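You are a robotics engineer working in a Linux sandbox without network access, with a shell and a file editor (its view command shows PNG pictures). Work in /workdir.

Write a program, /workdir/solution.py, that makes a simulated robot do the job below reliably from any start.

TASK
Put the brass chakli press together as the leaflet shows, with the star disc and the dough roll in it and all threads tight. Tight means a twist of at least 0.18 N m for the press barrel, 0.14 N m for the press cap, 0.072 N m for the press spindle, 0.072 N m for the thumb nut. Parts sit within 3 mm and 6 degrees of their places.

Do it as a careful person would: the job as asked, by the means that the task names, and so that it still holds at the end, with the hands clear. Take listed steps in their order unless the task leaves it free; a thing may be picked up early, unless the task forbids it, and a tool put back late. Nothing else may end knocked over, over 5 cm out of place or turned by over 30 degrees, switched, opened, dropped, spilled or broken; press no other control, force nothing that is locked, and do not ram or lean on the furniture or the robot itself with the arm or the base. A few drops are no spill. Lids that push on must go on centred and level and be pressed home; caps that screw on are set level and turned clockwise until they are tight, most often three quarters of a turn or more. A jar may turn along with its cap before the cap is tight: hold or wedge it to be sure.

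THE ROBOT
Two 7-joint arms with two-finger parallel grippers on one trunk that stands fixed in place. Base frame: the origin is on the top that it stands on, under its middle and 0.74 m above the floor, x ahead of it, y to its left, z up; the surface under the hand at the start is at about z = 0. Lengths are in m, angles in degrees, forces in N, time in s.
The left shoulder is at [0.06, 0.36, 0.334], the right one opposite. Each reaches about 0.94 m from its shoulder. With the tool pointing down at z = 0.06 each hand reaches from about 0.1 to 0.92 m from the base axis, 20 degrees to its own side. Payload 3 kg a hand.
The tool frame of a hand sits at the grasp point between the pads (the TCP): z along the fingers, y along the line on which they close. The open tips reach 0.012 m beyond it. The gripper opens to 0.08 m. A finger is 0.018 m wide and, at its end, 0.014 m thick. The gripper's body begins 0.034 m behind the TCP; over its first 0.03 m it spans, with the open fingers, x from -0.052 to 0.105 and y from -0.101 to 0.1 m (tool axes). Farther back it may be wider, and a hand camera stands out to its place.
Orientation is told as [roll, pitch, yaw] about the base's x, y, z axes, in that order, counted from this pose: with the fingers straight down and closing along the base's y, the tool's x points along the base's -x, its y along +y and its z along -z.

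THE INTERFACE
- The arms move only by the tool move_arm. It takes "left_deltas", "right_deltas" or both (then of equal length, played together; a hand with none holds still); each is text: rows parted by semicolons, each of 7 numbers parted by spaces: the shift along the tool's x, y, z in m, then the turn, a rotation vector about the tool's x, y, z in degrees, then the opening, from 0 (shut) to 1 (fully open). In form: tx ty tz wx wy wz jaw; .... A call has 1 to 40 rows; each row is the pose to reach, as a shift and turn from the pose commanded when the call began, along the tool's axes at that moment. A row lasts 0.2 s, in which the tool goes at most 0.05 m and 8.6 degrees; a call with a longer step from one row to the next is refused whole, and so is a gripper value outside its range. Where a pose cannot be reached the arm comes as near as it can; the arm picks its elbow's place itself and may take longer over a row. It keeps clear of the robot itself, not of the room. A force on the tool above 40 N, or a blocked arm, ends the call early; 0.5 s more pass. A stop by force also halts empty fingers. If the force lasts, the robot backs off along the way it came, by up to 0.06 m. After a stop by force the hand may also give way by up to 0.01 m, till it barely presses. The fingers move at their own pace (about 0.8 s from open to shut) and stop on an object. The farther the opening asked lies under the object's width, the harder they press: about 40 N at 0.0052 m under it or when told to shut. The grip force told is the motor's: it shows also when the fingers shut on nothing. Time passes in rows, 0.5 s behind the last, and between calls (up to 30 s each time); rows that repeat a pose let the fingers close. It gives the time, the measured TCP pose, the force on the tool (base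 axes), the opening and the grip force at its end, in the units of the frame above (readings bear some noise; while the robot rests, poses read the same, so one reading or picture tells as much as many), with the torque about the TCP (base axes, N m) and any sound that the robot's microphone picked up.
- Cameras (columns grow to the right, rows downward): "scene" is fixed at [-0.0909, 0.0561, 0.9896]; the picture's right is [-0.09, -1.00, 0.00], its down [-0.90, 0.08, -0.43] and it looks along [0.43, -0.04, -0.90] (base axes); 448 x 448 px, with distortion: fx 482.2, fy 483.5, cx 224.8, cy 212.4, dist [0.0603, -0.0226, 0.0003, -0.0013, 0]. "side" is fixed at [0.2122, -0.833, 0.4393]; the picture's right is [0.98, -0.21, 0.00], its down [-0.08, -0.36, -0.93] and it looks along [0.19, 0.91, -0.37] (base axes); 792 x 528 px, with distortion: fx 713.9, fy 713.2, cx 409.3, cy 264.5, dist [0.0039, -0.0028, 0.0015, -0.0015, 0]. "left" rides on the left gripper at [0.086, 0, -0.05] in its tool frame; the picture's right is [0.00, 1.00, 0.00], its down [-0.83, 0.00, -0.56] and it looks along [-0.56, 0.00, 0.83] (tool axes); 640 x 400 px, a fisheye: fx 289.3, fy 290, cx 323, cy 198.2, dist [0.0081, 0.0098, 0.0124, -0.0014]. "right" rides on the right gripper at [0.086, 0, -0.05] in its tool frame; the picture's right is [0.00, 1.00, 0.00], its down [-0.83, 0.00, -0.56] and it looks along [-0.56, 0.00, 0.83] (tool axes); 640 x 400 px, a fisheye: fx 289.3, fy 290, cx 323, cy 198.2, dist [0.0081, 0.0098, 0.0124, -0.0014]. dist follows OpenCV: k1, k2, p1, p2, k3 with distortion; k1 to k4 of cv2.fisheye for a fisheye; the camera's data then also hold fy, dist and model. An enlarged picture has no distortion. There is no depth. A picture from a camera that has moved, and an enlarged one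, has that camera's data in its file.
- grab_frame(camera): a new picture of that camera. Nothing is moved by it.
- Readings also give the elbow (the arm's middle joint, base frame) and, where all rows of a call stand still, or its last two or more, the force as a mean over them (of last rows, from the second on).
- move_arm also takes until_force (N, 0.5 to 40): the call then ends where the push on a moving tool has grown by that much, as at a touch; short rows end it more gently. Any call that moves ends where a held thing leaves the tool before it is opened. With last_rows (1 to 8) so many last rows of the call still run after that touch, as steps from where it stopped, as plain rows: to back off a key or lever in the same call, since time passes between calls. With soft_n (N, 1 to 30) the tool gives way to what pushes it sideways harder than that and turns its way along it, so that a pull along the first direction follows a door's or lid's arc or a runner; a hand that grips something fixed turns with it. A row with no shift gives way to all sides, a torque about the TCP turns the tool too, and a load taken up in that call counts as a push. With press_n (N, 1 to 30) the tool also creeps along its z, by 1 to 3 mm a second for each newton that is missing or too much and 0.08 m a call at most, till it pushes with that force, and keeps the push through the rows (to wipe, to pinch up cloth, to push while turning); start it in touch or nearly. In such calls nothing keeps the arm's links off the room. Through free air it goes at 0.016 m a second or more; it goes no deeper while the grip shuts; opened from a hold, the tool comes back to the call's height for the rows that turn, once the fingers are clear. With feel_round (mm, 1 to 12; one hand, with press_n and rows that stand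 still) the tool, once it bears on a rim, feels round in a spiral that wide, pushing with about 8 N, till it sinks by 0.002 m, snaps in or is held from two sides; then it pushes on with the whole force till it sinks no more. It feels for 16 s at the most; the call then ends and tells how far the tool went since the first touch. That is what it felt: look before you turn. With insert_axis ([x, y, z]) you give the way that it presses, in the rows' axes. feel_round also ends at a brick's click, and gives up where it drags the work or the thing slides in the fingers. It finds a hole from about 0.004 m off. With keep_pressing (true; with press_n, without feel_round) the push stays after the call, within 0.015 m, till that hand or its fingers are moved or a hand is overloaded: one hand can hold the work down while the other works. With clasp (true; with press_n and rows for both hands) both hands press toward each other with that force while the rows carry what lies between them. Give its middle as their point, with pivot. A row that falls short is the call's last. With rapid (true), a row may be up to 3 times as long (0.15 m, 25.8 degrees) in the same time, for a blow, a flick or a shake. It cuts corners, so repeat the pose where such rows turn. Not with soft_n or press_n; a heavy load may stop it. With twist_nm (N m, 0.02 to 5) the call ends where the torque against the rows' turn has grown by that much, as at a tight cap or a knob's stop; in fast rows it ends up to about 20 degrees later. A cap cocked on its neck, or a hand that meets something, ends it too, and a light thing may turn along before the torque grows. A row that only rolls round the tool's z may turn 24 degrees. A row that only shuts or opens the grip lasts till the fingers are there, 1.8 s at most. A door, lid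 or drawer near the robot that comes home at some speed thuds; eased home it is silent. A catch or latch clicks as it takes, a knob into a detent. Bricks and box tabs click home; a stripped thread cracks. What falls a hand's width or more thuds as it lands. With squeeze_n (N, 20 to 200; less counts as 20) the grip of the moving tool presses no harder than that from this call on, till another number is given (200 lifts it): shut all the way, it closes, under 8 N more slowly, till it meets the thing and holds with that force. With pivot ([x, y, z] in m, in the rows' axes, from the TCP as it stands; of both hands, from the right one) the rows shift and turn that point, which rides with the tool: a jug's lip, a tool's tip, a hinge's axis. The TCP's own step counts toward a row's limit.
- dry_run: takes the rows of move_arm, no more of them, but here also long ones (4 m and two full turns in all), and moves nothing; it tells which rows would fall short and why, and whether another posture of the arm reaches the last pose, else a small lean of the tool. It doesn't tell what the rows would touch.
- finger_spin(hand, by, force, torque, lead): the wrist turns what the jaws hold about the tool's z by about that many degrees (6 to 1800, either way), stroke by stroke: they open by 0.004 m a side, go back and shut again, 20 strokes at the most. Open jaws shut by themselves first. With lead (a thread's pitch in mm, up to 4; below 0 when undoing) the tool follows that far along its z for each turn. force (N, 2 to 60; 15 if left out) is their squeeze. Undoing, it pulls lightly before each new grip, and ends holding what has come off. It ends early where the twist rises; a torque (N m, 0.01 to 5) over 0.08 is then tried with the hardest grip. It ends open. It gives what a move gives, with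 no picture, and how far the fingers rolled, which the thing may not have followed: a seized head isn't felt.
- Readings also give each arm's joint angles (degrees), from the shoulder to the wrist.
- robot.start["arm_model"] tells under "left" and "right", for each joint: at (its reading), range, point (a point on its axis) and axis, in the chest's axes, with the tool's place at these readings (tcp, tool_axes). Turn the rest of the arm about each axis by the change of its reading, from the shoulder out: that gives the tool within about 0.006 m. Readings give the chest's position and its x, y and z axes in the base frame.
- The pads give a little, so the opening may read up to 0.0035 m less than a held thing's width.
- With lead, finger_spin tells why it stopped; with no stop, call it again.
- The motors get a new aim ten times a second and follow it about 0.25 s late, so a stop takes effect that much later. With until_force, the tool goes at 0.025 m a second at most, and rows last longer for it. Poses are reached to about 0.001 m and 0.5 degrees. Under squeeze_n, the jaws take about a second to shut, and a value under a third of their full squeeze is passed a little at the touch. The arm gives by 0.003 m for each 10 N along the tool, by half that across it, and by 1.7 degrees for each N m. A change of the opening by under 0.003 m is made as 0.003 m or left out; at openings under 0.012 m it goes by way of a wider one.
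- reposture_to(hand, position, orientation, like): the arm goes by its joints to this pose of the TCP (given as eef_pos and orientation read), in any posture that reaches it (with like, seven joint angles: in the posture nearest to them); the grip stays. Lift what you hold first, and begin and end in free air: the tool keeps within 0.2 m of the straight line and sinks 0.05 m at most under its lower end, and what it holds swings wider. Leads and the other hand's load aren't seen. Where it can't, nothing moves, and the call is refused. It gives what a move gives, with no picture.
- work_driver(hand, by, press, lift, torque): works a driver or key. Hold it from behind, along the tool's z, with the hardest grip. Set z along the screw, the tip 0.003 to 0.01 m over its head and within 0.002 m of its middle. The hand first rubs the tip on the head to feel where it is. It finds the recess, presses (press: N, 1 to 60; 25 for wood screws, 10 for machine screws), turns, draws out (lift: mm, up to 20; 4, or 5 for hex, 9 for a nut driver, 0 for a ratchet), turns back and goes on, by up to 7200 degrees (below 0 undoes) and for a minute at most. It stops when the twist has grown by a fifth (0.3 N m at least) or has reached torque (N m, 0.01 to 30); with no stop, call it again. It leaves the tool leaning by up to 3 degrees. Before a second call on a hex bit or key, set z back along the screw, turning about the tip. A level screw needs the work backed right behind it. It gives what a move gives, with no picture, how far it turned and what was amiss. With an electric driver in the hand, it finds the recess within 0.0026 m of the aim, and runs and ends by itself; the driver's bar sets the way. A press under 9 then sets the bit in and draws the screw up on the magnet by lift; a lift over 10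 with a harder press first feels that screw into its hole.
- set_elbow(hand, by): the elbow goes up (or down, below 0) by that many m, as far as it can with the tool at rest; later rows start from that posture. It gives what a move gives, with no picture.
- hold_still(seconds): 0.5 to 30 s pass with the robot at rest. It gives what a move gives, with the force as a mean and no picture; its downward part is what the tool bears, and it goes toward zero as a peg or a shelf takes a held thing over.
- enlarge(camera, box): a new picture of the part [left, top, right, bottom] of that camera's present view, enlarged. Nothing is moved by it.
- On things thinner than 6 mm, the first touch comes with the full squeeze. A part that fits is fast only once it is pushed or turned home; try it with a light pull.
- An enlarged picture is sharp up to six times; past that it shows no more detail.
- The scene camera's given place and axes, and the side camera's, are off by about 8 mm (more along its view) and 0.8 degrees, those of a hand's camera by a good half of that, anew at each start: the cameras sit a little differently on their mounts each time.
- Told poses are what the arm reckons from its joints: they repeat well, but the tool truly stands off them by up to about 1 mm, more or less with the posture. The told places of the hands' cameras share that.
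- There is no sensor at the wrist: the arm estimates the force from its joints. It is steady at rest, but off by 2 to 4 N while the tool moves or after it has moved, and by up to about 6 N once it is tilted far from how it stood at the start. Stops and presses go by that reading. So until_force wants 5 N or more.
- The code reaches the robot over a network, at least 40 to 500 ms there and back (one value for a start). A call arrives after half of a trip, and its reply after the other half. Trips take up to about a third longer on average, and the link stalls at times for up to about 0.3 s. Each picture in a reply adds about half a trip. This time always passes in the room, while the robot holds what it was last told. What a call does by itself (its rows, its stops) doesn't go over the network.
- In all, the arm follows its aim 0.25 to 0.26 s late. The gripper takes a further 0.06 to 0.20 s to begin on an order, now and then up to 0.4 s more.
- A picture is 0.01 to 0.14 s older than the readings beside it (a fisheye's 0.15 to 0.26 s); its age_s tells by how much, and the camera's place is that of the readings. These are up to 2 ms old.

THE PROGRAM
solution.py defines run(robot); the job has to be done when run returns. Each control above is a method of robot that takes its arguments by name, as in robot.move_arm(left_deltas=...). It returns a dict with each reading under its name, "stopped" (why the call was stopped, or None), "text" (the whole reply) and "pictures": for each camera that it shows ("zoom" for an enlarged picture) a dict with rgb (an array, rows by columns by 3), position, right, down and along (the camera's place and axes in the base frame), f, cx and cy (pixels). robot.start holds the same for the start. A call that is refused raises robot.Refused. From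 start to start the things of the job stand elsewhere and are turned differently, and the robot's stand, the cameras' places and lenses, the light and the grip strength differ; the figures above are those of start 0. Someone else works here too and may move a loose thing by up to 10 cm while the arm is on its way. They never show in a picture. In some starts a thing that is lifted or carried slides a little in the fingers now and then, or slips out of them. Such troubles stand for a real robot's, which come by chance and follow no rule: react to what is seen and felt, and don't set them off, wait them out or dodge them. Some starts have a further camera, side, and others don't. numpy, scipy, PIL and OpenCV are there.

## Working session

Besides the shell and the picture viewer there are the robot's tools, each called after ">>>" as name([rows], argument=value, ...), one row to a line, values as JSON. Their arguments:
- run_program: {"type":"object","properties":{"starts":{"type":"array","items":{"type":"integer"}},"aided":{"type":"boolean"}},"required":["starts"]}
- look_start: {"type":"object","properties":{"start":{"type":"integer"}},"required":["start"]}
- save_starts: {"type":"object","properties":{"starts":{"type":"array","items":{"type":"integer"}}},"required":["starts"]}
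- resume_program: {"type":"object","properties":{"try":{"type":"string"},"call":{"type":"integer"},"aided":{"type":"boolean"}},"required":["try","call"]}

Start 0 reads:
time: 0.0
left_eef_pos: [0.5561, 0.0659, 0.2833]
left_orientation: [0.0, 0.0, 0.1]
left_contact_force: [0.0, 0.0, 0.0]
left_wrist_torque: [0.0, 0.0, 0.0]
left_finger_gap: 0.08
left_grip_force: 0.0
left_joint angles: [25.0, 7.7, 5.8, 116.3, -0.9, 56.1, 31.4]
left_elbow: [0.1681, 0.3001, 0.6359]
right_eef_pos: [0.4952, -0.3091, 0.3459]
right_orientation: [0.0, 0.0, 0.1]
right_contact_force: [0.0, 0.0, 0.0]
right_wrist_torque: [0.0, 0.0, 0.0]
right_finger_gap: 0.08
right_grip_force: 0.1
right_joint angles: [2.0, -19.6, 4.3, 137.4, 1.6, 62.2, 5.3]
right_elbow: [0.031, -0.3552, 0.6589]
chest position: [0.0001, 0.0001, 0.334]
chest axes: [[1.0, 0.0004, 0.0], [-0.0004, 1.0, 0.0], [0.0, 0.0, 1.0]]
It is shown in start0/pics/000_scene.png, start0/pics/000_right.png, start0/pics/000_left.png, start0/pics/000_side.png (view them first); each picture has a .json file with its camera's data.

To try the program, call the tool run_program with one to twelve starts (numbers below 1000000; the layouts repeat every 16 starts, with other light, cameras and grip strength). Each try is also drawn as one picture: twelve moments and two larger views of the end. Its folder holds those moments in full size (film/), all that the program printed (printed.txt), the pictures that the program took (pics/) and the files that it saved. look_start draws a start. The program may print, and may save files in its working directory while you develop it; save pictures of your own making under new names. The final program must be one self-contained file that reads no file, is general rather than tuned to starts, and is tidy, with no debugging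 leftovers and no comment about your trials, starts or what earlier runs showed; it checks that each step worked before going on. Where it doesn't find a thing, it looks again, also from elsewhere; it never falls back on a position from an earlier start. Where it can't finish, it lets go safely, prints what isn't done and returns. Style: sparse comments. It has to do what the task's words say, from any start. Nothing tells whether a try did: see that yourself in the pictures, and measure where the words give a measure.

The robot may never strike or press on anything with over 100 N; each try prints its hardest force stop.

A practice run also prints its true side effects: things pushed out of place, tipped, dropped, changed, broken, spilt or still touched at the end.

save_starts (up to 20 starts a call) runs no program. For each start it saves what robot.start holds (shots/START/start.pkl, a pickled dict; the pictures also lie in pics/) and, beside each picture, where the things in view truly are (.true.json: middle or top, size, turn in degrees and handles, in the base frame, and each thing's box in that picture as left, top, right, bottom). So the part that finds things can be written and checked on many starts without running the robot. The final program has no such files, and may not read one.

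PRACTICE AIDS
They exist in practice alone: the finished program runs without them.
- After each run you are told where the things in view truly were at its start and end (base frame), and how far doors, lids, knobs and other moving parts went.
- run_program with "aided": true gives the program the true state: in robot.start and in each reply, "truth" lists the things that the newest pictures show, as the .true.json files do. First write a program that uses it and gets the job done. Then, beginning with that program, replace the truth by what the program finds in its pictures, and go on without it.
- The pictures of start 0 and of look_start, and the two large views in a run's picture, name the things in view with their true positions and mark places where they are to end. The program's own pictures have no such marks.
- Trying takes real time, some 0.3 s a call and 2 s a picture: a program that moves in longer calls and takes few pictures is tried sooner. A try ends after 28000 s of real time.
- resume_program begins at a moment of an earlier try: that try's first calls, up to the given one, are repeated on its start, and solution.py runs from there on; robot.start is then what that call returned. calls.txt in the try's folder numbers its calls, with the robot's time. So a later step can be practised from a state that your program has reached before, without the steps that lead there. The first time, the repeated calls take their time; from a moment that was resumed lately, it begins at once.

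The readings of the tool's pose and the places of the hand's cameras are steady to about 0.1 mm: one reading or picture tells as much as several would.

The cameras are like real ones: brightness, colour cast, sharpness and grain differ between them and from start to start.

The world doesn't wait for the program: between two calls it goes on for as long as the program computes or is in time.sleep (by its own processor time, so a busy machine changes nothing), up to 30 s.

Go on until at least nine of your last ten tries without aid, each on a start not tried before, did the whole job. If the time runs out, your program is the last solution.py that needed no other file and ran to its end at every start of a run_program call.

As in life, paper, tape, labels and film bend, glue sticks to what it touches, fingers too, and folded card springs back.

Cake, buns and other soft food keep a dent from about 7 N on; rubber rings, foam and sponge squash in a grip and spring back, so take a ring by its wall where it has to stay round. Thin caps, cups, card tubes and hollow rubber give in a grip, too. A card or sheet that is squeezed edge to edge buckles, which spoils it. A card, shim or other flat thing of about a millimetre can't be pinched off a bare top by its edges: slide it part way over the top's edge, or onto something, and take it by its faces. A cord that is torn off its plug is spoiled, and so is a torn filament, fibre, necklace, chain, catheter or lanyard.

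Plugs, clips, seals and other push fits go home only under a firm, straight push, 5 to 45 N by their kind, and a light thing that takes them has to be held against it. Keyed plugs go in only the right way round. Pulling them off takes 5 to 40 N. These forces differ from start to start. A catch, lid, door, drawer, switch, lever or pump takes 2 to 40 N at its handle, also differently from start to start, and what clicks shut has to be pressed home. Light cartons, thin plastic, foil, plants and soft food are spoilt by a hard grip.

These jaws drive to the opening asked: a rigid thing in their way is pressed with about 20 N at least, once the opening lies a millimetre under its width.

```bash
cd /workdir; ls -laR . | head -50; cat start0/pics/*.json; nproc; free -g; python3 -c "import cv2, numpy, scipy; print(cv2.__version__, numpy.__version__, scipy.__version__)"; pip list 2>/dev/null
```

```text
.:
total 16
drwxr-xr-x  4 agent agent 4096 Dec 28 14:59 .
drwxr-xr-x 22 root  root  4096 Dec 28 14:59 ..
drwxr-xr-x  2 agent agent 4096 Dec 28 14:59 pics
drwxr-xr-x  3 agent agent 4096 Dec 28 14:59 start0

./pics:
total 8
drwxr-xr-x 2 agent agent 4096 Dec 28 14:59 .
drwxr-xr-x 4 agent agent 4096 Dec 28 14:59 ..

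./start0:
total 12
drwxr-xr-x 3 agent agent 4096 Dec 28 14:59 .
drwxr-xr-x 4 agent agent 4096 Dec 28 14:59 ..
drwxr-xr-x 2 agent agent 4096 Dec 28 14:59 pics

./start0/pics:
total 1356
drwxr-xr-x 2 agent agent   4096 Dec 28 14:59 .
drwxr-xr-x 3 agent agent   4096 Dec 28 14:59 ..
-rw-r--r-- 1 agent agent    272 Jan  1  1970 000_left.json
-rw-r--r-- 1 agent agent 321878 Jan  1  1970 000_left.png
-rw-r--r-- 1 agent agent    268 Jan  1  1970 000_right.json
-rw-r--r-- 1 agent agent 284649 Jan  1  1970 000_right.png
-rw-r--r-- 1 agent agent    278 Jan  1  1970 000_scene.json
-rw-r--r-- 1 agent agent 272974 Jan  1  1970 000_scene.png
-rw-r--r-- 1 agent agent    275 Jan  1  1970 000_side.json
-rw-r--r-- 1 agent agent 476195 Jan  1  1970 000_side.png
{"position": [0.4717, 0.0655, 0.3337], "right": [-0.0003, 1.0, 0.0015], "down": [0.8273, -0.0006, 0.5617], "along": [0.5617, 0.0014, -0.8273], "f": 289.3, "cx": 323.0, "cy": 198.2, "fy": 290.0, "dist": [0.0081, 0.0098, 0.0124, -0.0014], "model": "fisheye", "age_s": 0.211}{"position": [0.4095, -0.3081, 0.396], "right": [-0.0005, 1.0, 0.0007], "down": [0.8277, 0.0, 0.5612], "along": [0.5612, 0.0009, -0.8277], "f": 289.3, "cx": 323.0, "cy": 198.2, "fy": 290.0, "dist": [0.0081, 0.0098, 0.0124, -0.0014], "model": "fisheye", "age_s": 0.234}{"position": [-0.0909, 0.0561, 0.9896], "right": [-0.0935, -0.9956, 0.0], "down": [-0.9003, 0.0846, -0.427], "along": [0.4251, -0.0399, -0.9042], "f": 482.2, "cx": 224.8, "cy": 212.4, "fy": 483.5, "dist": [0.0603, -0.0226, 0.0003, -0.0013, 0], "model": "radial", "age_s": 0.065}{"position": [0.2122, -0.833, 0.4393], "right": [0.9778, -0.2094, 0.0], "down": [-0.0769, -0.3593, -0.93], "along": [0.1947, 0.9094, -0.3675], "f": 713.9, "cx": 409.3, "cy": 264.5, "fy": 713.2, "dist": [0.0039, -0.0028, 0.0015, -0.0015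, 0], "model": "radial", "age_s": 0.104}2
               total        used        free      shared  buff/cache   available
Mem:               3           0           3           0           0           3
Swap:              0           0           0
4.12.0 2.3.5 1.16.1
```

View /workdir/start0/pics/000_scene.png

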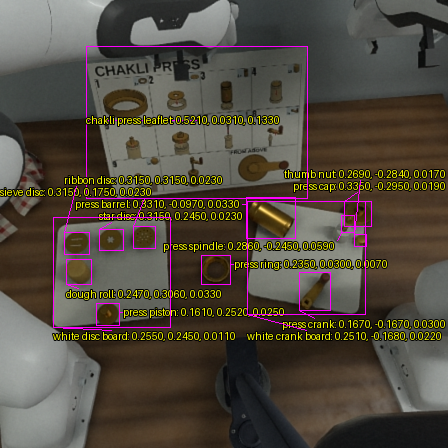

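View /workdir/start0/pics/000_side.png

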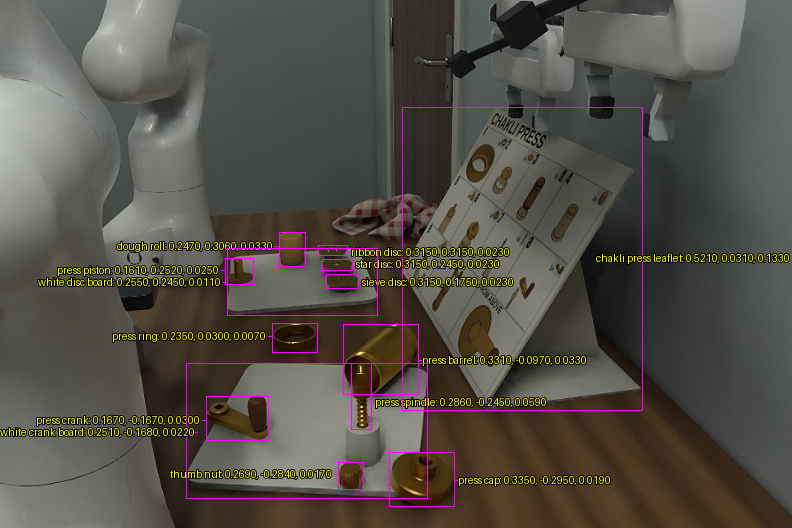

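View /workdir/start0/pics/000_left.png

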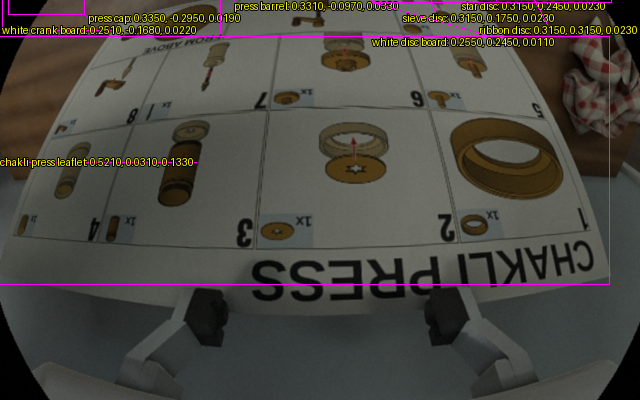

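View /workdir/start0/pics/000_right.png

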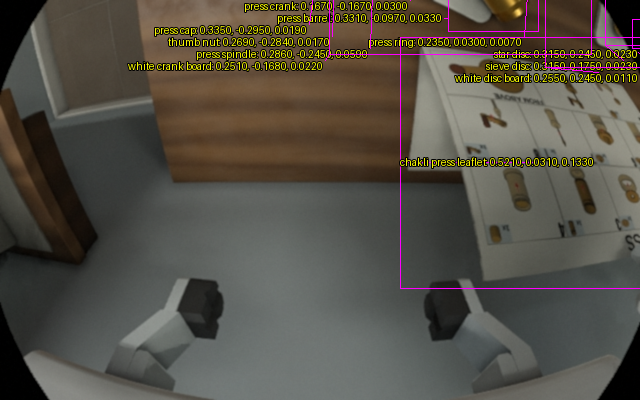

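>>> save_starts(starts=[0,1,2,3,4,5,6,7,8,9,10,11,12,13,14,15])

```text
shots/0: start.pkl, pics/000_scene.true.json, pics/000_right.true.json, pics/000_left.true.json, pics/000_side.true.json
shots/1: start.pkl, pics/000_scene.true.json, pics/000_right.true.json, pics/000_left.true.json, pics/000_side.true.json
shots/2: start.pkl, pics/000_scene.true.json, pics/000_right.true.json, pics/000_left.true.json, pics/000_side.true.json
shots/3: start.pkl, pics/000_scene.true.json, pics/000_right.true.json, pics/000_left.true.json, pics/000_side.true.json
shots/4: start.pkl, pics/000_scene.true.json, pics/000_right.true.json, pics/000_left.true.json, pics/000_side.true.json
shots/5: start.pkl, pics/000_scene.true.json, pics/000_right.true.json, pics/000_left.true.json, pics/000_side.true.json
shots/6: start.pkl, pics/000_scene.true.json, pics/000_right.true.json, pics/000_left.true.json, pics/000_side.true.json
shots/7: start.pkl, pics/000_scene.true.json, pics/000_right.true.json, pics/000_left.true.json, pics/000_side.true.json
shots/8: start.pkl, pics/000_scene.true.json, pics/000_right.true.json, pics/000_left.true.json, pics/000_side.true.json
shots/9: start.pkl, pics/000_scene.true.json, pics/000_right.true.json, pics/000_left.true.json, pics/000_side.true.json
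shots/10: start.pkl, pics/000_scene.true.json, pics/000_right.true.json, pics/000_left.true.json, pics/000_side.true.json
shots/11: start.pkl, pics/000_scene.true.json, pics/000_right.true.json, pics/000_left.true.json, pics/000_side.true.json
shots/12: start.pkl, pics/000_scene.true.json, pics/000_right.true.json, pics/000_left.true.json, pics/000_side.true.json
shots/13: start.pkl, pics/000_scene.true.json, pics/000_right.true.json, pics/000_left.true.json, pics/000_side.true.json
shots/14: start.pkl, pics/000_scene.true.json, pics/000_right.true.json, pics/000_left.true.json, pics/000_side.true.json
shots/15: start.pkl, pics/000_scene.true.json, pics/000_right.true.json, pics/000_left.true.json, pics/000_side.true.json
```

```bash
cd /workdir; ls shots/0 shots/0/pics; cat shots/0/pics/000_scene.true.json; python3 -c "
import pickle
d=pickle.load(open('shots/0/start.pkl','rb'))
for k,v in d.items():
    if k=='pictures':
        for c,p in v.items(): print(c,{a:(b if a!='rgb' else b.shape) for a,b in p.items()})
    else: print(k,repr(v))
"
```

```text
shots/0:
pics
start.pkl

shots/0/pics:
000_left.json
000_left.png
000_left.true.json
000_right.json
000_right.png
000_right.true.json
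000_scene.json
000_scene.png
000_scene.true.json
000_side.json
000_side.png
000_side.true.json
{"time_s": 0.0, "things": [{"name": "press ring", "centre": [0.235, 0.03, 0.007], "size": [0.058, 0.058, 0.014], "yaw": -90.0, "tilt": 0, "foot_top_z": [0.0, 0.014], "box": [201, 255, 230, 284]}, {"name": "star disc", "centre": [0.315, 0.245, 0.023], "size": [0.048, 0.048, 0.002], "yaw": -90.0, "tilt": 0, "foot_top_z": [0.022, 0.024], "box": [99, 229, 123, 250]}, {"name": "dough roll", "centre": [0.247, 0.306, 0.033], "size": [0.041, 0.041, 0.05], "yaw": 145.0, "tilt": 0, "foot_top_z": [0.008, 0.058], "box": [66, 259, 91, 284]}, {"name": "press piston", "centre": [0.161, 0.252, 0.025], "size": [0.043, 0.043, 0.033], "yaw": -11.0, "tilt": 0, "foot_top_z": [0.008, 0.041], "box": [96, 303, 119, 325]}, {"name": "press crank", "centre": [0.167, -0.167, 0.03], "size": [0.077, 0.019, 0.043], "yaw": -45.0, "tilt": 0, "foot_top_z": [0.008, 0.051], "box": [299, 272, 330, 310]}, {"name": "press barrel", "centre": [0.331, -0.097, 0.033], "size": [0.05, 0.05, 0.09], "yaw": -56.0, "tilt": 90, "foot_top_z": [0.008, 0.058], "box": [246, 197, 295, 238]}, {"name": "press cap", "centre": [0.335, -0.295, 0.019], "size": [0.058, 0.058, 0.027], "yaw": -16.0, "tilt": 11, "foot_top_z": [-0.002, 0.039], "box": [344, 201, 371, 226]}, {"name": "press spindle", "centre": [0.286, -0.245, 0.059], "size": [0.018, 0.018, 0.102], "yaw": 74.0, "tilt": 0, "foot_top_z": [0.008, 0.11], "box": [341, 215, 354, 232]}, {"name": "thumb nut", "centre": [0.269, -0.284, 0.017], "size": [0.023, 0.023, 0.017], "yaw": 121.0, "tilt": 0, "foot_top_z": [0.008, 0.025], "box": [354, 234, 366, 246]}, {"name": "chakli press leaflet", "centre": [0.521, 0.031, 0.133], "size": [0.42, 0.193, 0.265], "yaw": -89.0, "tilt": 0, "foot_top_z":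 [0.0, 0.265], "box": [86, 46, 307, 198]}, {"name": "sieve disc", "centre": [0.315, 0.175, 0.023], "size": [0.048, 0.048, 0.002], "yaw": -90.0, "tilt": 0, "foot_top_z": [0.022, 0.024], "box": [133, 226, 155, 248]}, {"name": "ribbon disc", "centre": [0.315, 0.315, 0.023], "size": [0.048, 0.048, 0.002], "yaw": -90.0, "tilt": 0, "foot_top_z": [0.022, 0.024], "box": [64, 232, 89, 254]}, {"name": "white crank board", "centre": [0.251, -0.168, 0.022], "size": [0.23, 0.22, 0.044], "yaw": -106.0, "tilt": 0, "foot_top_z": [0.0, 0.044], "box": [247, 201, 365, 314]}, {"name": "white disc board", "centre": [0.255, 0.245, 0.011], "size": [0.23, 0.22, 0.022], "yaw": -90.0, "tilt": 0, "foot_top_z": [0.0, 0.022], "box": [53, 217, 170, 327]}]}stopped None
text 'time: 0.0\nleft_eef_pos: [0.5561, 0.0659, 0.2833]\nleft_orientation: [0.0, 0.0, 0.1]\nleft_contact_force: [0.0, 0.0, 0.0]\nleft_wrist_torque: [0.0, 0.0, 0.0]\nleft_finger_gap: 0.08\nleft_grip_force: 0.0\nleft_joint angles: [25.0, 7.7, 5.8, 116.3, -0.9, 56.1, 31.4]\nleft_elbow: [0.1681, 0.3001, 0.6359]\nright_eef_pos: [0.4952, -0.3091, 0.3459]\nright_orientation: [0.0, 0.0, 0.1]\nright_contact_force: [0.0, 0.0, 0.0]\nright_wrist_torque: [0.0, 0.0, 0.0]\nright_finger_gap: 0.08\nright_grip_force: 0.1\nright_joint angles: [2.0, -19.6, 4.3, 137.4, 1.6, 62.2, 5.3]\nright_elbow: [0.031, -0.3552, 0.6589]\nchest position: [0.0001, 0.0001, 0.334]\nchest axes: [[1.0, 0.0004, 0.0], [-0.0004, 1.0, 0.0], [0.0, 0.0, 1.0]]'
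time 0.0
left_eef_pos [0.5561, 0.0659, 0.2833]
left_orientation [0.0, 0.0, 0.1]
left_contact_force [0.0, 0.0, 0.0]
left_wrist_torque [0.0, 0.0, 0.0]
left_finger_gap 0.08
left_grip_force 0.0
left_joint angles [25.0, 7.7, 5.8, 116.3, -0.9, 56.1, 31.4]
left_elbow [0.1681, 0.3001, 0.6359]
right_eef_pos [0.4952, -0.3091, 0.3459]
right_orientation [0.0, 0.0, 0.1]
right_contact_force [0.0, 0.0, 0.0]
right_wrist_torque [0.0, 0.0, 0.0]
right_finger_gap 0.08
right_grip_force 0.1
right_joint angles [2.0, -19.6, 4.3, 137.4, 1.6, 62.2, 5.3]
right_elbow [0.031, -0.3552, 0.6589]
chest position [0.0001, 0.0001, 0.334]
chest axes [[1.0, 0.0004, 0.0], [-0.0004, 1.0, 0.0], [0.0, 0.0, 1.0]]
scene {'position': array([-0.0909,  0.0561,  0.9896]), 'right': array([-0.0935, -0.9956,  0.    ]), 'down': array([-0.9003,  0.0846, -0.427 ]), 'along': array([ 0.4251, -0.0399, -0.9042]), 'f': 482.2, 'cx': 224.8, 'cy': 212.4, 'fy': 483.5, 'dist': array([ 0.0603, -0.0226,  0.0003, -0.0013,  0.    ]), 'model': 'radial', 'age_s': 0.065, 'rgb': (448, 448, 3)}
right {'position': array([ 0.4095, -0.3081,  0.396 ]), 'right': array([-5.e-04,  1.e+00,  7.e-04]), 'down': array([0.8277, 0.    , 0.5612]), 'along': array([ 0.5612,  0.0009, -0.8277]), 'f': 289.3, 'cx': 323.0, 'cy': 198.2, 'fy': 290.0, 'dist': array([ 0.0081,  0.0098,  0.0124, -0.0014]), 'model': 'fisheye', 'age_s': 0.234, 'rgb': (400, 640, 3)}
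left {'position': array([0.4717, 0.0655, 0.3337]), 'right': array([-3.0e-04,  1.0e+00,  1.5e-03]), 'down': array([ 8.273e-01, -6.000e-04,  5.617e-01]), 'along': array([ 0.5617,  0.0014, -0.8273]), 'f': 289.3, 'cx': 323.0, 'cy': 198.2, 'fy': 290.0, 'dist': array([ 0.0081,  0.0098,  0.0124, -0.0014]), 'model': 'fisheye', 'age_s': 0.211, 'rgb': (400, 640, 3)}
side {'position': array([ 0.2122, -0.833 ,  0.4393]), 'right': array([ 0.9778, -0.2094,  0.    ]), 'down': array([-0.0769, -0.3593, -0.93  ]), 'along': array([ 0.1947,  0.9094, -0.3675]), 'f': 713.9, 'cx': 409.3, 'cy': 264.5, 'fy': 713.2, 'dist': array([ 0.0039, -0.0028,  0.0015, -0.0015,  0.    ]), 'model': 'radial', 'age_s': 0.104, 'rgb': (528, 792, 3)}
arm_model {'left': {'at': [25.03, 7.71, 5.81, 116.26, -0.93, 56.06, 31.36], 'range': [[-164.0, 164.0], [-99.0, 99.0], [-164.0, 164.0], [6.0, 174.0], [-164.0, 164.0], [-33.0, 179.0], [-209.0, 119.0]], 'point': [[0.06, 0.36, 0.0], [0.06, 0.36, 0.0], [0.0984, 0.3421, 0.3132], [0.1686, 0.3001, 0.3022], [0.4808, 0.1117, 0.1563], [0.4808, 0.1117, 0.1563], [0.556, 0.0659, 0.0493]], 'axis': [[0.0, 0.0, -1.0], [0.4232, 0.9061, 0.0], [-0.1215, 0.0568, -0.991], [0.5119, 0.859, -0.0136], [-0.7089, 0.4313, 0.5581], [0.5197, 0.8544, -0.0001], [-0.0002, 0.0002, 1.0]], 'slides': [False, False, False, False, False, False, False], 'tcp': [0.556, 0.0659, -0.0507], 'tool_axes': [[-1.0, -0.0008, -0.0002], [-0.0008, 1.0, -0.0002], [0.0002, -0.0002, -1.0]]}, 'right': {'at': [2.03, -19.61, 4.33, 137.39, 1.6, 62.21, 5.32], 'range': [[-164.0, 164.0], [-99.0, 99.0], [-164.0, 164.0], [6.0, 174.0], [-164.0, 164.0], [-33.0, 179.0], [-209.0, 119.0]], 'point': [[0.06, -0.36, 0.0], [0.06, -0.36, 0.0], [-0.046, -0.3638, 0.2977], [0.0312, -0.3548, 0.3253], [0.4075, -0.3172, 0.219], [0.4075, -0.3172, 0.219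], [0.495, -0.3091, 0.1119]], 'axis': [[0.0, 0.0, 1.0], [-0.0354, 0.9994, 0.0], [-0.3354, -0.0119, 0.942], [-0.1064, 0.994, -0.0253], [0.8805, 0.0823, -0.4668], [-0.0934, 0.9956, -0.0006], [-0.0006, -0.0007, -1.0]], 'slides': [False, False, False, False, False, False, False], 'tcp': [0.495, -0.3091, 0.0119], 'tool_axes': [[-1.0, -0.0008, 0.0006], [-0.0008, 1.0, -0.0007], [-0.0006, -0.0007, -1.0]]}}
```

```bash
cd /workdir; mkdir -p dev; cat > dev/montage.py <<'EOF'
import pickle, numpy as np, cv2, json
ims=[]
for s in range(16):
    d=pickle.load(open(f'shots/{s}/start.pkl','rb'))
    ims.append(d['pictures']['scene']['rgb'])
    print(s, {c:p['rgb'].shape for c,p in d['pictures'].items()}, d['left_eef_pos'], d['left_orientation'], d['right_eef_pos'], d['right_orientation'], d['chest position'], d['pictures']['scene']['position'], d['pictures']['scene']['f'])
for k in range(2):
    rows=[np.hstack([cv2.resize(i,(448,448)) for i in ims[k*8+r*4:k*8+r*4+4]]) for r in range(2)]
    cv2.imwrite(f'dev/m{k}.png',np.vstack(rows)[:,:,::-1])
EOF
python3 dev/montage.py
python3 - <<'EOF'
import json
names=None
for s in range(16):
    T={}
    for c in ['scene','side','left','right']:
        try:
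            for t in json.load(open(f'/workdir/shots/{s}/pics/000_{c}.true.json'))['things']: T[t['name']]=t
        except Exception as e: pass
    print('---',s)
    for n,t in T.items():
        print('  ',n.ljust(22),t['centre'],t['size'],t['yaw'],t['tilt'],t['foot_top_z'])
EOF
```

```text
0 {'scene': (448, 448, 3), 'right': (400, 640, 3), 'left': (400, 640, 3), 'side': (528, 792, 3)} [0.5561, 0.0659, 0.2833] [0.0, 0.0, 0.1] [0.4952, -0.3091, 0.3459] [0.0, 0.0, 0.1] [0.0001, 0.0001, 0.334] [-0.0909  0.0561  0.9896] 482.2
1 {'scene': (448, 448, 3), 'right': (400, 640, 3), 'left': (400, 640, 3), 'side': (528, 792, 3)} [0.5497, 0.3275, 0.2769] [0.0, 0.0, 0.0] [0.5232, -0.0599, 0.2483] [0.0, 0.0, 0.0] [-0.0, 0.0, 0.334] [-0.1028  0.0169  0.8774] 217.4
2 {'scene': (448, 448, 3), 'right': (400, 640, 3), 'left': (400, 640, 3), 'side': (528, 792, 3)} [0.5361, 0.1793, 0.3463] [0.0, 0.0, 0.0] [0.4765, -0.294, 0.2838] [0.0, 0.0, 0.0] [0.0001, 0.0, 0.3341] [ 0.0344 -0.1105  1.018 ] 462.8
3 {'scene': (448, 448, 3), 'right': (400, 640, 3), 'left': (400, 640, 3), 'side': (528, 792, 3)} [0.4768, 0.0894, 0.2428] [0.0, 0.0, 0.1] [0.512, -0.3644, 0.3077] [0.0, 0.1, 0.0] [0.0001, -0.0002, 0.3339] [ 0.0126 -0.1688  1.0449] 563.1
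4 {'scene': (448, 448, 3), 'right': (400, 640, 3), 'left': (400, 640, 3), 'side': (528, 792, 3)} [0.6175, 0.2744, 0.2507] [0.0, 0.0, 0.0] [0.5356, -0.2621, 0.3508] [-0.1, -0.1, 0.0] [0.0003, 0.0, 0.334] [-0.0651 -0.0201  1.0149] 450.7
5 {'scene': (448, 448, 3), 'right': (400, 640, 3), 'left': (400, 640, 3), 'side': (528, 792, 3)} [0.5834, 0.1423, 0.2856] [0.0, 0.0, 0.0] [0.4794, -0.1948, 0.2528] [0.0, 0.0, 0.0] [-0.0001, 0.0001, 0.3339] [ 0.0209 -0.0895  1.0742] 473.6
6 {'scene': (448, 448, 3), 'right': (400, 640, 3), 'left': (400, 640, 3), 'side': (528, 792, 3)} [0.5161, 0.2166, 0.2611] [0.0, 0.0, 0.0] [0.5908, -0.2225, 0.2758] [0.0, 0.0, 0.0] [0.0001, -0.0, 0.3341] [0.0166 0.1292 0.9974] 383.0
7 {'scene': (448, 448, 3), 'right': (400, 640, 3), 'left': (400, 640, 3), 'side': (528, 792, 3)} [0.5547, 0.1019, 0.3188] [0.0, 0.0, 0.0] [0.4186, -0.299, 0.344] [0.0, 0.0, 0.0] [-0.0, -0.0, 0.3339] [-0.0131 -0.1231  1.0133] 405.2
8 {'scene': (448, 448, 3), 'right': (400, 640, 3), 'left': (400, 640, 3), 'side': (528, 792, 3)} [0.4849, 0.0155, 0.336] [0.1, 0.0, 0.1] [0.4718, -0.5103, 0.2942] [0.0, 0.0, 0.1] [0.0001, -0.0001, 0.3341] [ 0.1747 -0.2157  1.1306] 577.0
9 {'scene': (448, 448, 3), 'right': (400, 640, 3), 'left': (400, 640, 3), 'side': (528, 792, 3)} [0.6118, 0.1875, 0.3129] [0.1, 0.1, 0.0] [0.5303, -0.4123, 0.2413] [0.0, -0.1, 0.1] [-0.0001, -0.0001, 0.3339] [-0.0718  0.0087  1.0024] 445.0
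10 {'scene': (448, 448, 3), 'right': (400, 640, 3), 'left': (400, 640, 3), 'side': (528, 792, 3)} [0.5196, 0.0883, 0.3282] [0.0, 0.1, 0.0] [0.4745, -0.297, 0.2876] [0.0, 0.0, 0.0] [-0.0001, -0.0001, 0.334] [ 0.079  -0.0652  1.0214] 423.6
11 {'scene': (448, 448, 3), 'right': (400, 640, 3), 'left': (400, 640, 3), 'side': (528, 792, 3)} [0.4853, 0.0107, 0.2906] [0.0, 0.0, 0.1] [0.4009, -0.351, 0.313] [0.0, 0.0, 0.0] [-0.0, 0.0001, 0.334] [ 0.0189 -0.055   1.0487] 346.3
12 {'scene': (448, 448, 3), 'right': (400, 640, 3), 'left': (400, 640, 3), 'side': (528, 792, 3)} [0.5968, 0.1848, 0.3425] [0.0, 0.0, 0.1] [0.5488, -0.3603, 0.2893] [0.0, 0.0, 0.0] [-0.0002, -0.0001, 0.334] [-0.1018  0.013   0.8774] 227.2
13 {'scene': (448, 448, 3), 'right': (400, 640, 3), 'left': (400, 640, 3), 'side': (528, 792, 3)} [0.6043, 0.069, 0.3129] [0.1, -0.1, 0.1] [0.4669, -0.3397, 0.2746] [-0.1, 0.0, 0.1] [0.0001, -0.0, 0.3338] [ 0.0813 -0.0511  0.9953] 458.4
14 {'scene': (448, 448, 3), 'right': (400, 640, 3), 'left': (400, 640, 3), 'side': (528, 792, 3)} [0.485, 0.0025, 0.257] [0.0, 0.0, 0.0] [0.4759, -0.4865, 0.3332] [0.0, -0.1, 0.0] [0.0001, 0.0001, 0.3341] [-0.0696  0.0442  1.052 ] 484.3
15 {'scene': (448, 448, 3), 'right': (400, 640, 3), 'left': (400, 640, 3), 'side': (528, 792, 3)} [0.6317, 0.1602, 0.2443] [0.0, 0.0, 0.0] [0.502, -0.2466, 0.2509] [0.0, 0.0, 0.1] [-0.0, 0.0, 0.3341] [0.36   0.0812 1.0298] 540.9
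--- 0
   press ring             [0.235, 0.03, 0.007] [0.058, 0.058, 0.014] -90.0 0 [0.0, 0.014]
   star disc              [0.315, 0.245, 0.023] [0.048, 0.048, 0.002] -90.0 0 [0.022, 0.024]
   dough roll             [0.247, 0.306, 0.033] [0.041, 0.041, 0.05] 145.0 0 [0.008, 0.058]
   press piston           [0.161, 0.252, 0.025] [0.043, 0.043, 0.033] -11.0 0 [0.008, 0.041]
   press crank            [0.167, -0.167, 0.03] [0.077, 0.019, 0.043] -45.0 0 [0.008, 0.051]
   press barrel           [0.331, -0.097, 0.033] [0.05, 0.05, 0.09] -56.0 90 [0.008, 0.058]
   press cap              [0.335, -0.295, 0.019] [0.058, 0.058, 0.027] -16.0 11 [-0.002, 0.039]
   press spindle          [0.286, -0.245, 0.059] [0.018, 0.018, 0.102] 74.0 0 [0.008, 0.11]
   thumb nut              [0.269, -0.284, 0.017] [0.023, 0.023, 0.017] 121.0 0 [0.008, 0.025]
   chakli press leaflet   [0.521, 0.031, 0.133] [0.42, 0.193, 0.265] -89.0 0 [0.0, 0.265]
   sieve disc             [0.315, 0.175, 0.023] [0.048, 0.048, 0.002] -90.0 0 [0.022, 0.024]
   ribbon disc            [0.315, 0.315, 0.023] [0.048, 0.048, 0.002] -90.0 0 [0.022, 0.024]
   white crank board      [0.251, -0.168, 0.022] [0.23, 0.22, 0.044] -106.0 0 [0.0, 0.044]
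   white disc board       [0.255, 0.245, 0.011] [0.23, 0.22, 0.022] -90.0 0 [0.0, 0.022]
--- 1
   press ring             [0.285, 0.13, 0.007] [0.058, 0.058, 0.014] -90.0 0 [0.0, 0.014]
   star disc              [0.365, 0.345, 0.023] [0.048, 0.048, 0.002] -90.0 0 [0.022, 0.024]
   dough roll             [0.249, 0.357, 0.033] [0.041, 0.041, 0.05] -167.0 0 [0.008, 0.058]
   press piston           [0.29, 0.432, 0.025] [0.043, 0.043, 0.033] 76.0 0 [0.008, 0.041]
   press crank            [0.227, -0.101, 0.03] [0.077, 0.019, 0.043] 18.0 0 [0.008, 0.051]
   press barrel           [0.338, -0.219, 0.03] [0.05, 0.05, 0.09] -123.0 84 [-0.01, 0.07]
   press cap              [0.238, 0.006, 0.022] [0.058, 0.058, 0.027] -133.0 0 [0.008, 0.035]
   press spindle          [0.36, -0.15, 0.059] [0.018, 0.018, 0.102] 90.0 0 [0.008, 0.11]
   thumb nut              [0.282, -0.212, 0.009] [0.023, 0.023, 0.017] 71.0 0 [0.0, 0.017]
   chakli press leaflet   [0.552, 0.065, 0.133] [0.42, 0.193, 0.265] -88.0 0 [0.0, 0.265]
   sieve disc             [0.365, 0.275, 0.023] [0.048, 0.048, 0.002] -90.0 0 [0.022, 0.024]
   ribbon disc            [0.365, 0.415, 0.023] [0.048, 0.048, 0.002] -90.0 0 [0.022, 0.024]
   white crank board      [0.305, -0.085, 0.022] [0.23, 0.22, 0.044] -90.0 0 [0.0, 0.044]
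   white disc board       [0.305, 0.345, 0.011] [0.23, 0.22, 0.022] -90.0 0 [0.0, 0.022]Traceback (most recent call last):
  File "<stdin>", line 11, in <module>
KeyError: 'size'
```

```bash
cd /workdir; python3 - <<'EOF'
import json
names=None
for s in range(1,16):
    T={}
    for c in ['scene','side','left','right']:
        try:
            for t in json.load(open(f'/workdir/shots/{s}/pics/000_{c}.true.json'))['things']: T[t['name']]=t
        except Exception as e: pass
    print('---',s)
    for n,t in T.items():
        if 'size' not in t: print('  ',t); continue
        if s>1: print('  ',n[-12:].ljust(12),*t['centre'],'|',t['yaw'],t['tilt'])
EOF
```

```text
--- 1
   {'name': 'checked cloth', 'centre': [0.521, 0.595, 0.018], 'corners': [[0.382, 0.582, 0.013], [0.556, 0.496, 0.001], [0.62, 0.556, 0.009], [0.563, 0.737, 0.001]], 'top_z': 0.06, 'own_corners': [[0.556, 0.496, 0.001], [0.459, 0.538, 0.001], [0.415, 0.545, 0.002], [0.58, 0.735, 0.004]], 'lies_open': 0.29, 'box': [636, 108, 667, 193]}
--- 2
   press ring   0.285 0.03 0.007 | -90.0 0
   star disc    0.366 0.252 0.023 | -90.0 0
   dough roll   0.301 0.283 0.033 | -23.0 0
   press piston 0.305 0.367 0.025 | -179.0 0
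   press crank  0.176 -0.249 0.026 | -56.0 11
   press barrel 0.45 -0.104 0.025 | 1.0 90
   press cap    0.276 -0.076 0.022 | 167.0 0
   ress spindle 0.36 -0.25 0.059 | 90.0 0
   thumb nut    0.403 -0.23 0.017 | 77.0 0
   ress leaflet 0.574 -0.004 0.133 | -90.0 0
    crank board 0.305 -0.185 0.022 | -90.0 0
   sieve disc   0.365 0.182 0.023 | -90.0 0
   ribbon disc  0.366 0.322 0.023 | -90.0 0
   e disc board 0.306 0.253 0.011 | -90.0 0
--- 3
   press ring   0.285 0.03 0.007 | -90.0 0
   star disc    0.365 0.254 0.023 | -90.0 0
   dough roll   0.232 0.316 0.033 | -101.0 0
   press piston 0.304 0.284 0.025 | -5.0 0
   press crank  0.252 -0.252 0.03 | -11.0 0
   press barrel 0.353 -0.091 0.033 | 124.0 90
   press cap    0.211 -0.161 0.022 | 145.0 0
   ress spindle 0.366 -0.251 0.059 | 87.0 0
   thumb nut    0.241 -0.314 0.011 | -4.0 90
   ress leaflet 0.563 0.098 0.133 | -95.0 0
   sieve disc   0.365 0.184 0.023 | -90.0 0
   e disc board 0.305 0.254 0.011 | -90.0 0
   ribbon disc  0.366 0.324 0.023 | -90.0 0
    crank board 0.315 -0.183 0.022 | -93.0 0
--- 4
   press ring   0.285 0.03 0.007 | -90.0 0
   star disc    0.365 0.245 0.023 | -90.0 0
   dough roll   0.278 0.282 0.033 | -110.0 0
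   press piston 0.249 0.353 0.025 | 41.0 0
   press crank  0.19 -0.248 0.03 | 59.0 0
   press barrel 0.325 -0.109 0.033 | 25.0 90
   press cap    0.204 -0.097 0.022 | 91.0 0
   ress spindle 0.36 -0.25 0.059 | 90.0 0
   thumb nut    0.394 -0.048 0.011 | 2.0 90
   ress leaflet 0.549 -0.083 0.133 | -84.0 0
   {'name': 'checked cloth', 'centre': [0.521, 0.495, 0.018], 'corners': [[0.382, 0.482, 0.013], [0.556, 0.396, 0.001], [0.62, 0.457, 0.009], [0.563, 0.638, 0.001]], 'top_z': 0.06, 'own_corners': [[0.556, 0.396, 0.001], [0.459, 0.438, 0.001], [0.415, 0.445, 0.002], [0.58, 0.636, 0.004]], 'lies_open': 0.29, 'box': [622, 76, 666, 166]}
   ribbon disc  0.365 0.315 0.023 | -90.0 0
   sieve disc   0.365 0.175 0.023 | -90.0 0
   e disc board 0.305 0.245 0.011 | -90.0 0
    crank board 0.305 -0.185 0.022 | -90.0 0
--- 5
   press ring   0.285 0.03 0.007 | -90.0 0
   star disc    0.365 0.245 0.023 | -90.0 0
   dough roll   0.277 0.426 0.02 | -4.0 94
   press piston 0.188 0.284 0.023 | -115.0 22
   press crank  0.24 -0.316 0.022 | -178.0 0
   press barrel 0.314 -0.081 0.033 | -46.0 90
   press cap    0.224 -0.127 0.022 | -93.0 0
   ress spindle 0.36 -0.25 0.059 | 90.0 0
   thumb nut    0.43 -0.132 0.011 | -92.0 90
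   ress leaflet 0.568 -0.035 0.133 | -85.0 0
    crank board 0.305 -0.185 0.022 | -90.0 0
   sieve disc   0.365 0.175 0.023 | -90.0 0
   ribbon disc  0.365 0.315 0.023 | -90.0 0
   e disc board 0.305 0.245 0.011 | -90.0 0
   {'name': 'checked cloth', 'centre': [0.521, 0.495, 0.018], 'corners': [[0.382, 0.482, 0.013], [0.556, 0.396, 0.001], [0.62, 0.456, 0.009], [0.563, 0.637, 0.001]], 'top_z': 0.06, 'own_corners': [[0.556, 0.396, 0.001], [0.459, 0.438, 0.001], [0.415, 0.445, 0.002], [0.58, 0.635, 0.004]], 'lies_open': 0.29, 'box': [632, 131, 667, 216]}
--- 6
   press ring   0.235 0.08 0.007 | -90.0 0
   star disc    0.315 0.295 0.023 | -90.0 0
   dough roll   0.205 0.24 0.033 | -90.0 0
   press piston 0.212 0.301 0.025 | -80.0 0
   press crank  0.35 -0.079 0.03 | 52.0 0
   press barrel 0.266 -0.211 0.033 | -79.0 90
   press cap    0.212 -0.074 0.022 | -84.0 0
   ress spindle 0.327 -0.171 0.059 | 95.0 0
   thumb nut    0.136 -0.126 0.009 | -40.0 0
   ress leaflet 0.504 0.048 0.133 | -91.0 0
   sieve disc   0.315 0.225 0.023 | -90.0 0
   ribbon disc  0.315 0.365 0.023 | -90.0 0
   e disc board 0.255 0.295 0.011 | -90.0 0
   {'name': 'checked cloth', 'centre': [0.471, 0.545, 0.018], 'corners': [[0.332, 0.532, 0.013], [0.506, 0.446, 0.001], [0.57, 0.506, 0.009], [0.513, 0.687, 0.001]], 'top_z': 0.06, 'own_corners': [[0.506, 0.446, 0.001], [0.409, 0.488, 0.001], [0.365, 0.495, 0.002], [0.53, 0.685, 0.004]], 'lies_open': 0.29}
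    crank board 0.266 -0.111 0.022 | -85.0 0
--- 7
   press ring   0.285 0.03 0.007 | -90.0 0
   star disc    0.365 0.245 0.023 | -90.0 0
   dough roll   0.148 0.254 0.02 | 109.0 94
   press piston 0.268 0.253 0.025 | 32.0 0
   press crank  0.27 -0.251 0.03 | 30.0 0
   press barrel 0.411 -0.296 0.033 | -97.0 90
   press cap    0.226 -0.112 0.022 | 58.0 0
   ress spindle 0.36 -0.25 0.059 | 90.0 0
   thumb nut    0.203 -0.27 0.017 | -170.0 0
   ress leaflet 0.551 -0.017 0.133 | -87.0 0
   sieve disc   0.365 0.175 0.023 | -90.0 0
    crank board 0.305 -0.185 0.022 | -90.0 0
   ribbon disc  0.365 0.315 0.023 | -90.0 0
   e disc board 0.305 0.245 0.011 | -90.0 0
--- 8
   press ring   0.235 -0.02 0.007 | -90.0 0
   star disc    0.315 0.195 0.023 | -90.0 0
   dough roll   0.205 0.14 0.033 | -90.0 0
   press piston 0.244 0.294 0.025 | 51.0 0
   press crank  0.402 -0.187 0.01 | -82.0 88
   press barrel 0.233 -0.128 0.033 | 107.0 90
   press cap    0.141 -0.216 0.021 | -121.0 16
   ress spindle 0.31 -0.3 0.059 | 90.0 0
   thumb nut    0.332 -0.344 0.017 | -171.0 0
   ress leaflet 0.518 0.032 0.133 | -91.0 0
   sieve disc   0.315 0.125 0.023 | -90.0 0
    tin leaflet 0.529 -0.94 0.343 | -90.0 0
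   ribbon disc  0.315 0.265 0.023 | -90.0 0
   e disc board 0.255 0.195 0.011 | -90.0 0
--- 9
   press ring   0.285 0.03 0.007 | -90.0 0
   star disc    0.365 0.245 0.023 | -90.0 0
   dough roll   0.212 0.251 0.033 | 168.0 0
   press piston 0.284 0.273 0.025 | -36.0 0
   press crank  0.306 -0.337 0.01 | -173.0 88
   press barrel 0.4 -0.101 0.033 | -60.0 90
   press cap    0.232 -0.165 0.022 | -161.0 0
   ress spindle 0.36 -0.25 0.059 | 90.0 0
   thumb nut    0.436 -0.169 0.011 | 97.0 90
   ress leaflet 0.569 0.067 0.133 | -91.0 0
   sieve disc   0.365 0.175 0.023 | -90.0 0
    crank board 0.305 -0.185 0.022 | -90.0 0
   ribbon disc  0.365 0.315 0.023 | -90.0 0
   e disc board 0.305 0.245 0.011 | -90.0 0
   {'name': 'checked cloth', 'centre': [0.521, 0.495, 0.018], 'corners': [[0.382, 0.482, 0.013], [0.556, 0.396, 0.001], [0.62, 0.457, 0.009], [0.563, 0.638, 0.001]], 'top_z': 0.06, 'own_corners': [[0.556, 0.396, 0.001], [0.459, 0.438, 0.001], [0.415, 0.445, 0.002], [0.58, 0.636, 0.004]], 'lies_open': 0.29}
--- 10
   press ring   0.285 -0.02 0.007 | -90.0 0
   star disc    0.365 0.195 0.023 | -90.0 0
   dough roll   0.128 0.213 0.02 | -105.0 94
   press piston 0.282 0.327 0.021 | 81.0 14
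   press crank  0.215 -0.272 0.03 | -19.0 0
   press barrel 0.401 -0.203 0.033 | 16.0 90
   press cap    0.198 -0.155 0.022 | 20.0 0
   ress spindle 0.36 -0.3 0.059 | 90.0 0
   thumb nut    0.331 -0.153 0.017 | 64.0 0
   ress leaflet 0.581 -0.002 0.133 | -90.0 0
    crank board 0.305 -0.235 0.022 | -90.0 0
   sieve disc   0.365 0.125 0.023 | -90.0 0
   ribbon disc  0.365 0.265 0.023 | -90.0 0
   e disc board 0.305 0.195 0.011 | -90.0 0
--- 11
   press ring   0.235 -0.02 0.007 | -90.0 0
   star disc    0.315 0.195 0.023 | -90.0 0
   dough roll   0.237 0.372 0.02 | 12.0 94
   press piston 0.139 0.222 0.023 | -35.0 23
   press crank  0.251 -0.318 0.03 | -50.0 0
   press barrel 0.404 -0.268 0.025 | -1.0 90
   press cap    0.154 -0.234 0.022 | 151.0 0
   ress spindle 0.31 -0.3 0.059 | 90.0 0
   thumb nut    0.158 -0.167 0.017 | 31.0 0
   ress leaflet 0.525 -0.074 0.133 | -92.0 0
   sieve disc   0.315 0.125 0.023 | -90.0 0
    crank board 0.255 -0.235 0.022 | -90.0 0
   ribbon disc  0.315 0.265 0.023 | -90.0 0
   e disc board 0.255 0.195 0.011 | -90.0 0
--- 12
   press ring   0.285 0.03 0.007 | -90.0 0
   star disc    0.365 0.245 0.023 | -90.0 0
   dough roll   0.279 0.235 0.033 | 11.0 0
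   press piston 0.229 0.332 0.025 | -54.0 0
   press crank  0.401 -0.197 0.03 | 25.0 0
   press barrel 0.387 -0.121 0.033 | 62.0 90
   press cap    0.245 -0.13 0.022 | 158.0 0
   ress spindle 0.36 -0.25 0.059 | 90.0 0
   thumb nut    0.228 -0.23 0.017 | -64.0 0
   ress leaflet 0.581 0.002 0.133 | -91.0 0
   sieve disc   0.365 0.175 0.023 | -90.0 0
    crank board 0.305 -0.185 0.022 | -90.0 0
   ribbon disc  0.365 0.315 0.023 | -90.0 0
   e disc board 0.305 0.245 0.011 | -90.0 0
--- 13
   press ring   0.285 0.03 0.007 | -90.0 0
   star disc    0.365 0.245 0.023 | -90.0 0
   dough roll   0.255 0.19 0.033 | -90.0 0
   press piston 0.226 0.339 0.025 | 167.0 0
   press crank  0.331 -0.285 0.03 | 6.0 0
   press barrel 0.377 -0.064 0.033 | 62.0 90
   press cap    0.237 -0.122 0.022 | -155.0 0
   ress spindle 0.383 -0.239 0.059 | 90.0 0
   thumb nut    0.316 -0.312 0.009 | -175.0 0
   ress leaflet 0.567 0.012 0.133 | -87.0 0
    crank board 0.328 -0.173 0.022 | -90.0 0
   sieve disc   0.365 0.175 0.023 | -90.0 0
   ribbon disc  0.365 0.315 0.023 | -90.0 0
--- 14
   press ring   0.285 -0.07 0.007 | -90.0 0
   star disc    0.365 0.145 0.023 | -90.0 0
   dough roll   0.27 0.313 0.025 | -158.0 0
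   press piston 0.287 0.217 0.025 | -64.0 0
   press crank  0.256 -0.366 0.03 | -23.0 0
   press barrel 0.373 -0.194 0.033 | 17.0 90
   press cap    0.268 -0.187 0.022 | -111.0 0
   ress spindle 0.36 -0.349 0.059 | 90.0 0
   thumb nut    0.409 -0.327 0.017 | -123.0 0
   ress leaflet 0.558 -0.115 0.133 | -94.0 0
   sieve disc   0.365 0.075 0.023 | -90.0 0
   ribbon disc  0.365 0.215 0.023 | -90.0 0
   e disc board 0.305 0.145 0.011 | -90.0 0
    crank board 0.305 -0.284 0.022 | -90.0 0
--- 15
   press ring   0.285 0.03 0.007 | -90.0 0
   star disc    0.365 0.245 0.023 | -90.0 0
   dough roll   0.289 0.276 0.033 | -126.0 0
   press piston 0.258 0.35 0.025 | 113.0 0
   press crank  0.284 -0.261 0.03 | -104.0 0
   press barrel 0.389 -0.196 0.033 | 29.0 90
   press cap    0.212 -0.132 0.022 | 146.0 0
   ress spindle 0.36 -0.25 0.059 | 90.0 0
   thumb nut    0.293 -0.125 0.017 | 106.0 0
   ress leaflet 0.537 0.094 0.133 | -91.0 0
    crank board 0.305 -0.185 0.022 | -90.0 0
   sieve disc   0.365 0.175 0.023 | -90.0 0
   ribbon disc  0.365 0.315 0.023 | -90.0 0
   e disc board 0.305 0.245 0.011 | -90.0 0
   {'name': 'checked cloth', 'centre': [0.521, 0.495, 0.018], 'corners': [[0.382, 0.482, 0.013], [0.556, 0.396, 0.001], [0.62, 0.457, 0.009], [0.563, 0.638, 0.001]], 'top_z': 0.06, 'own_corners': [[0.556, 0.396, 0.001], [0.459, 0.438, 0.001], [0.415, 0.445, 0.002], [0.58, 0.636, 0.004]], 'lies_open': 0.29}
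```

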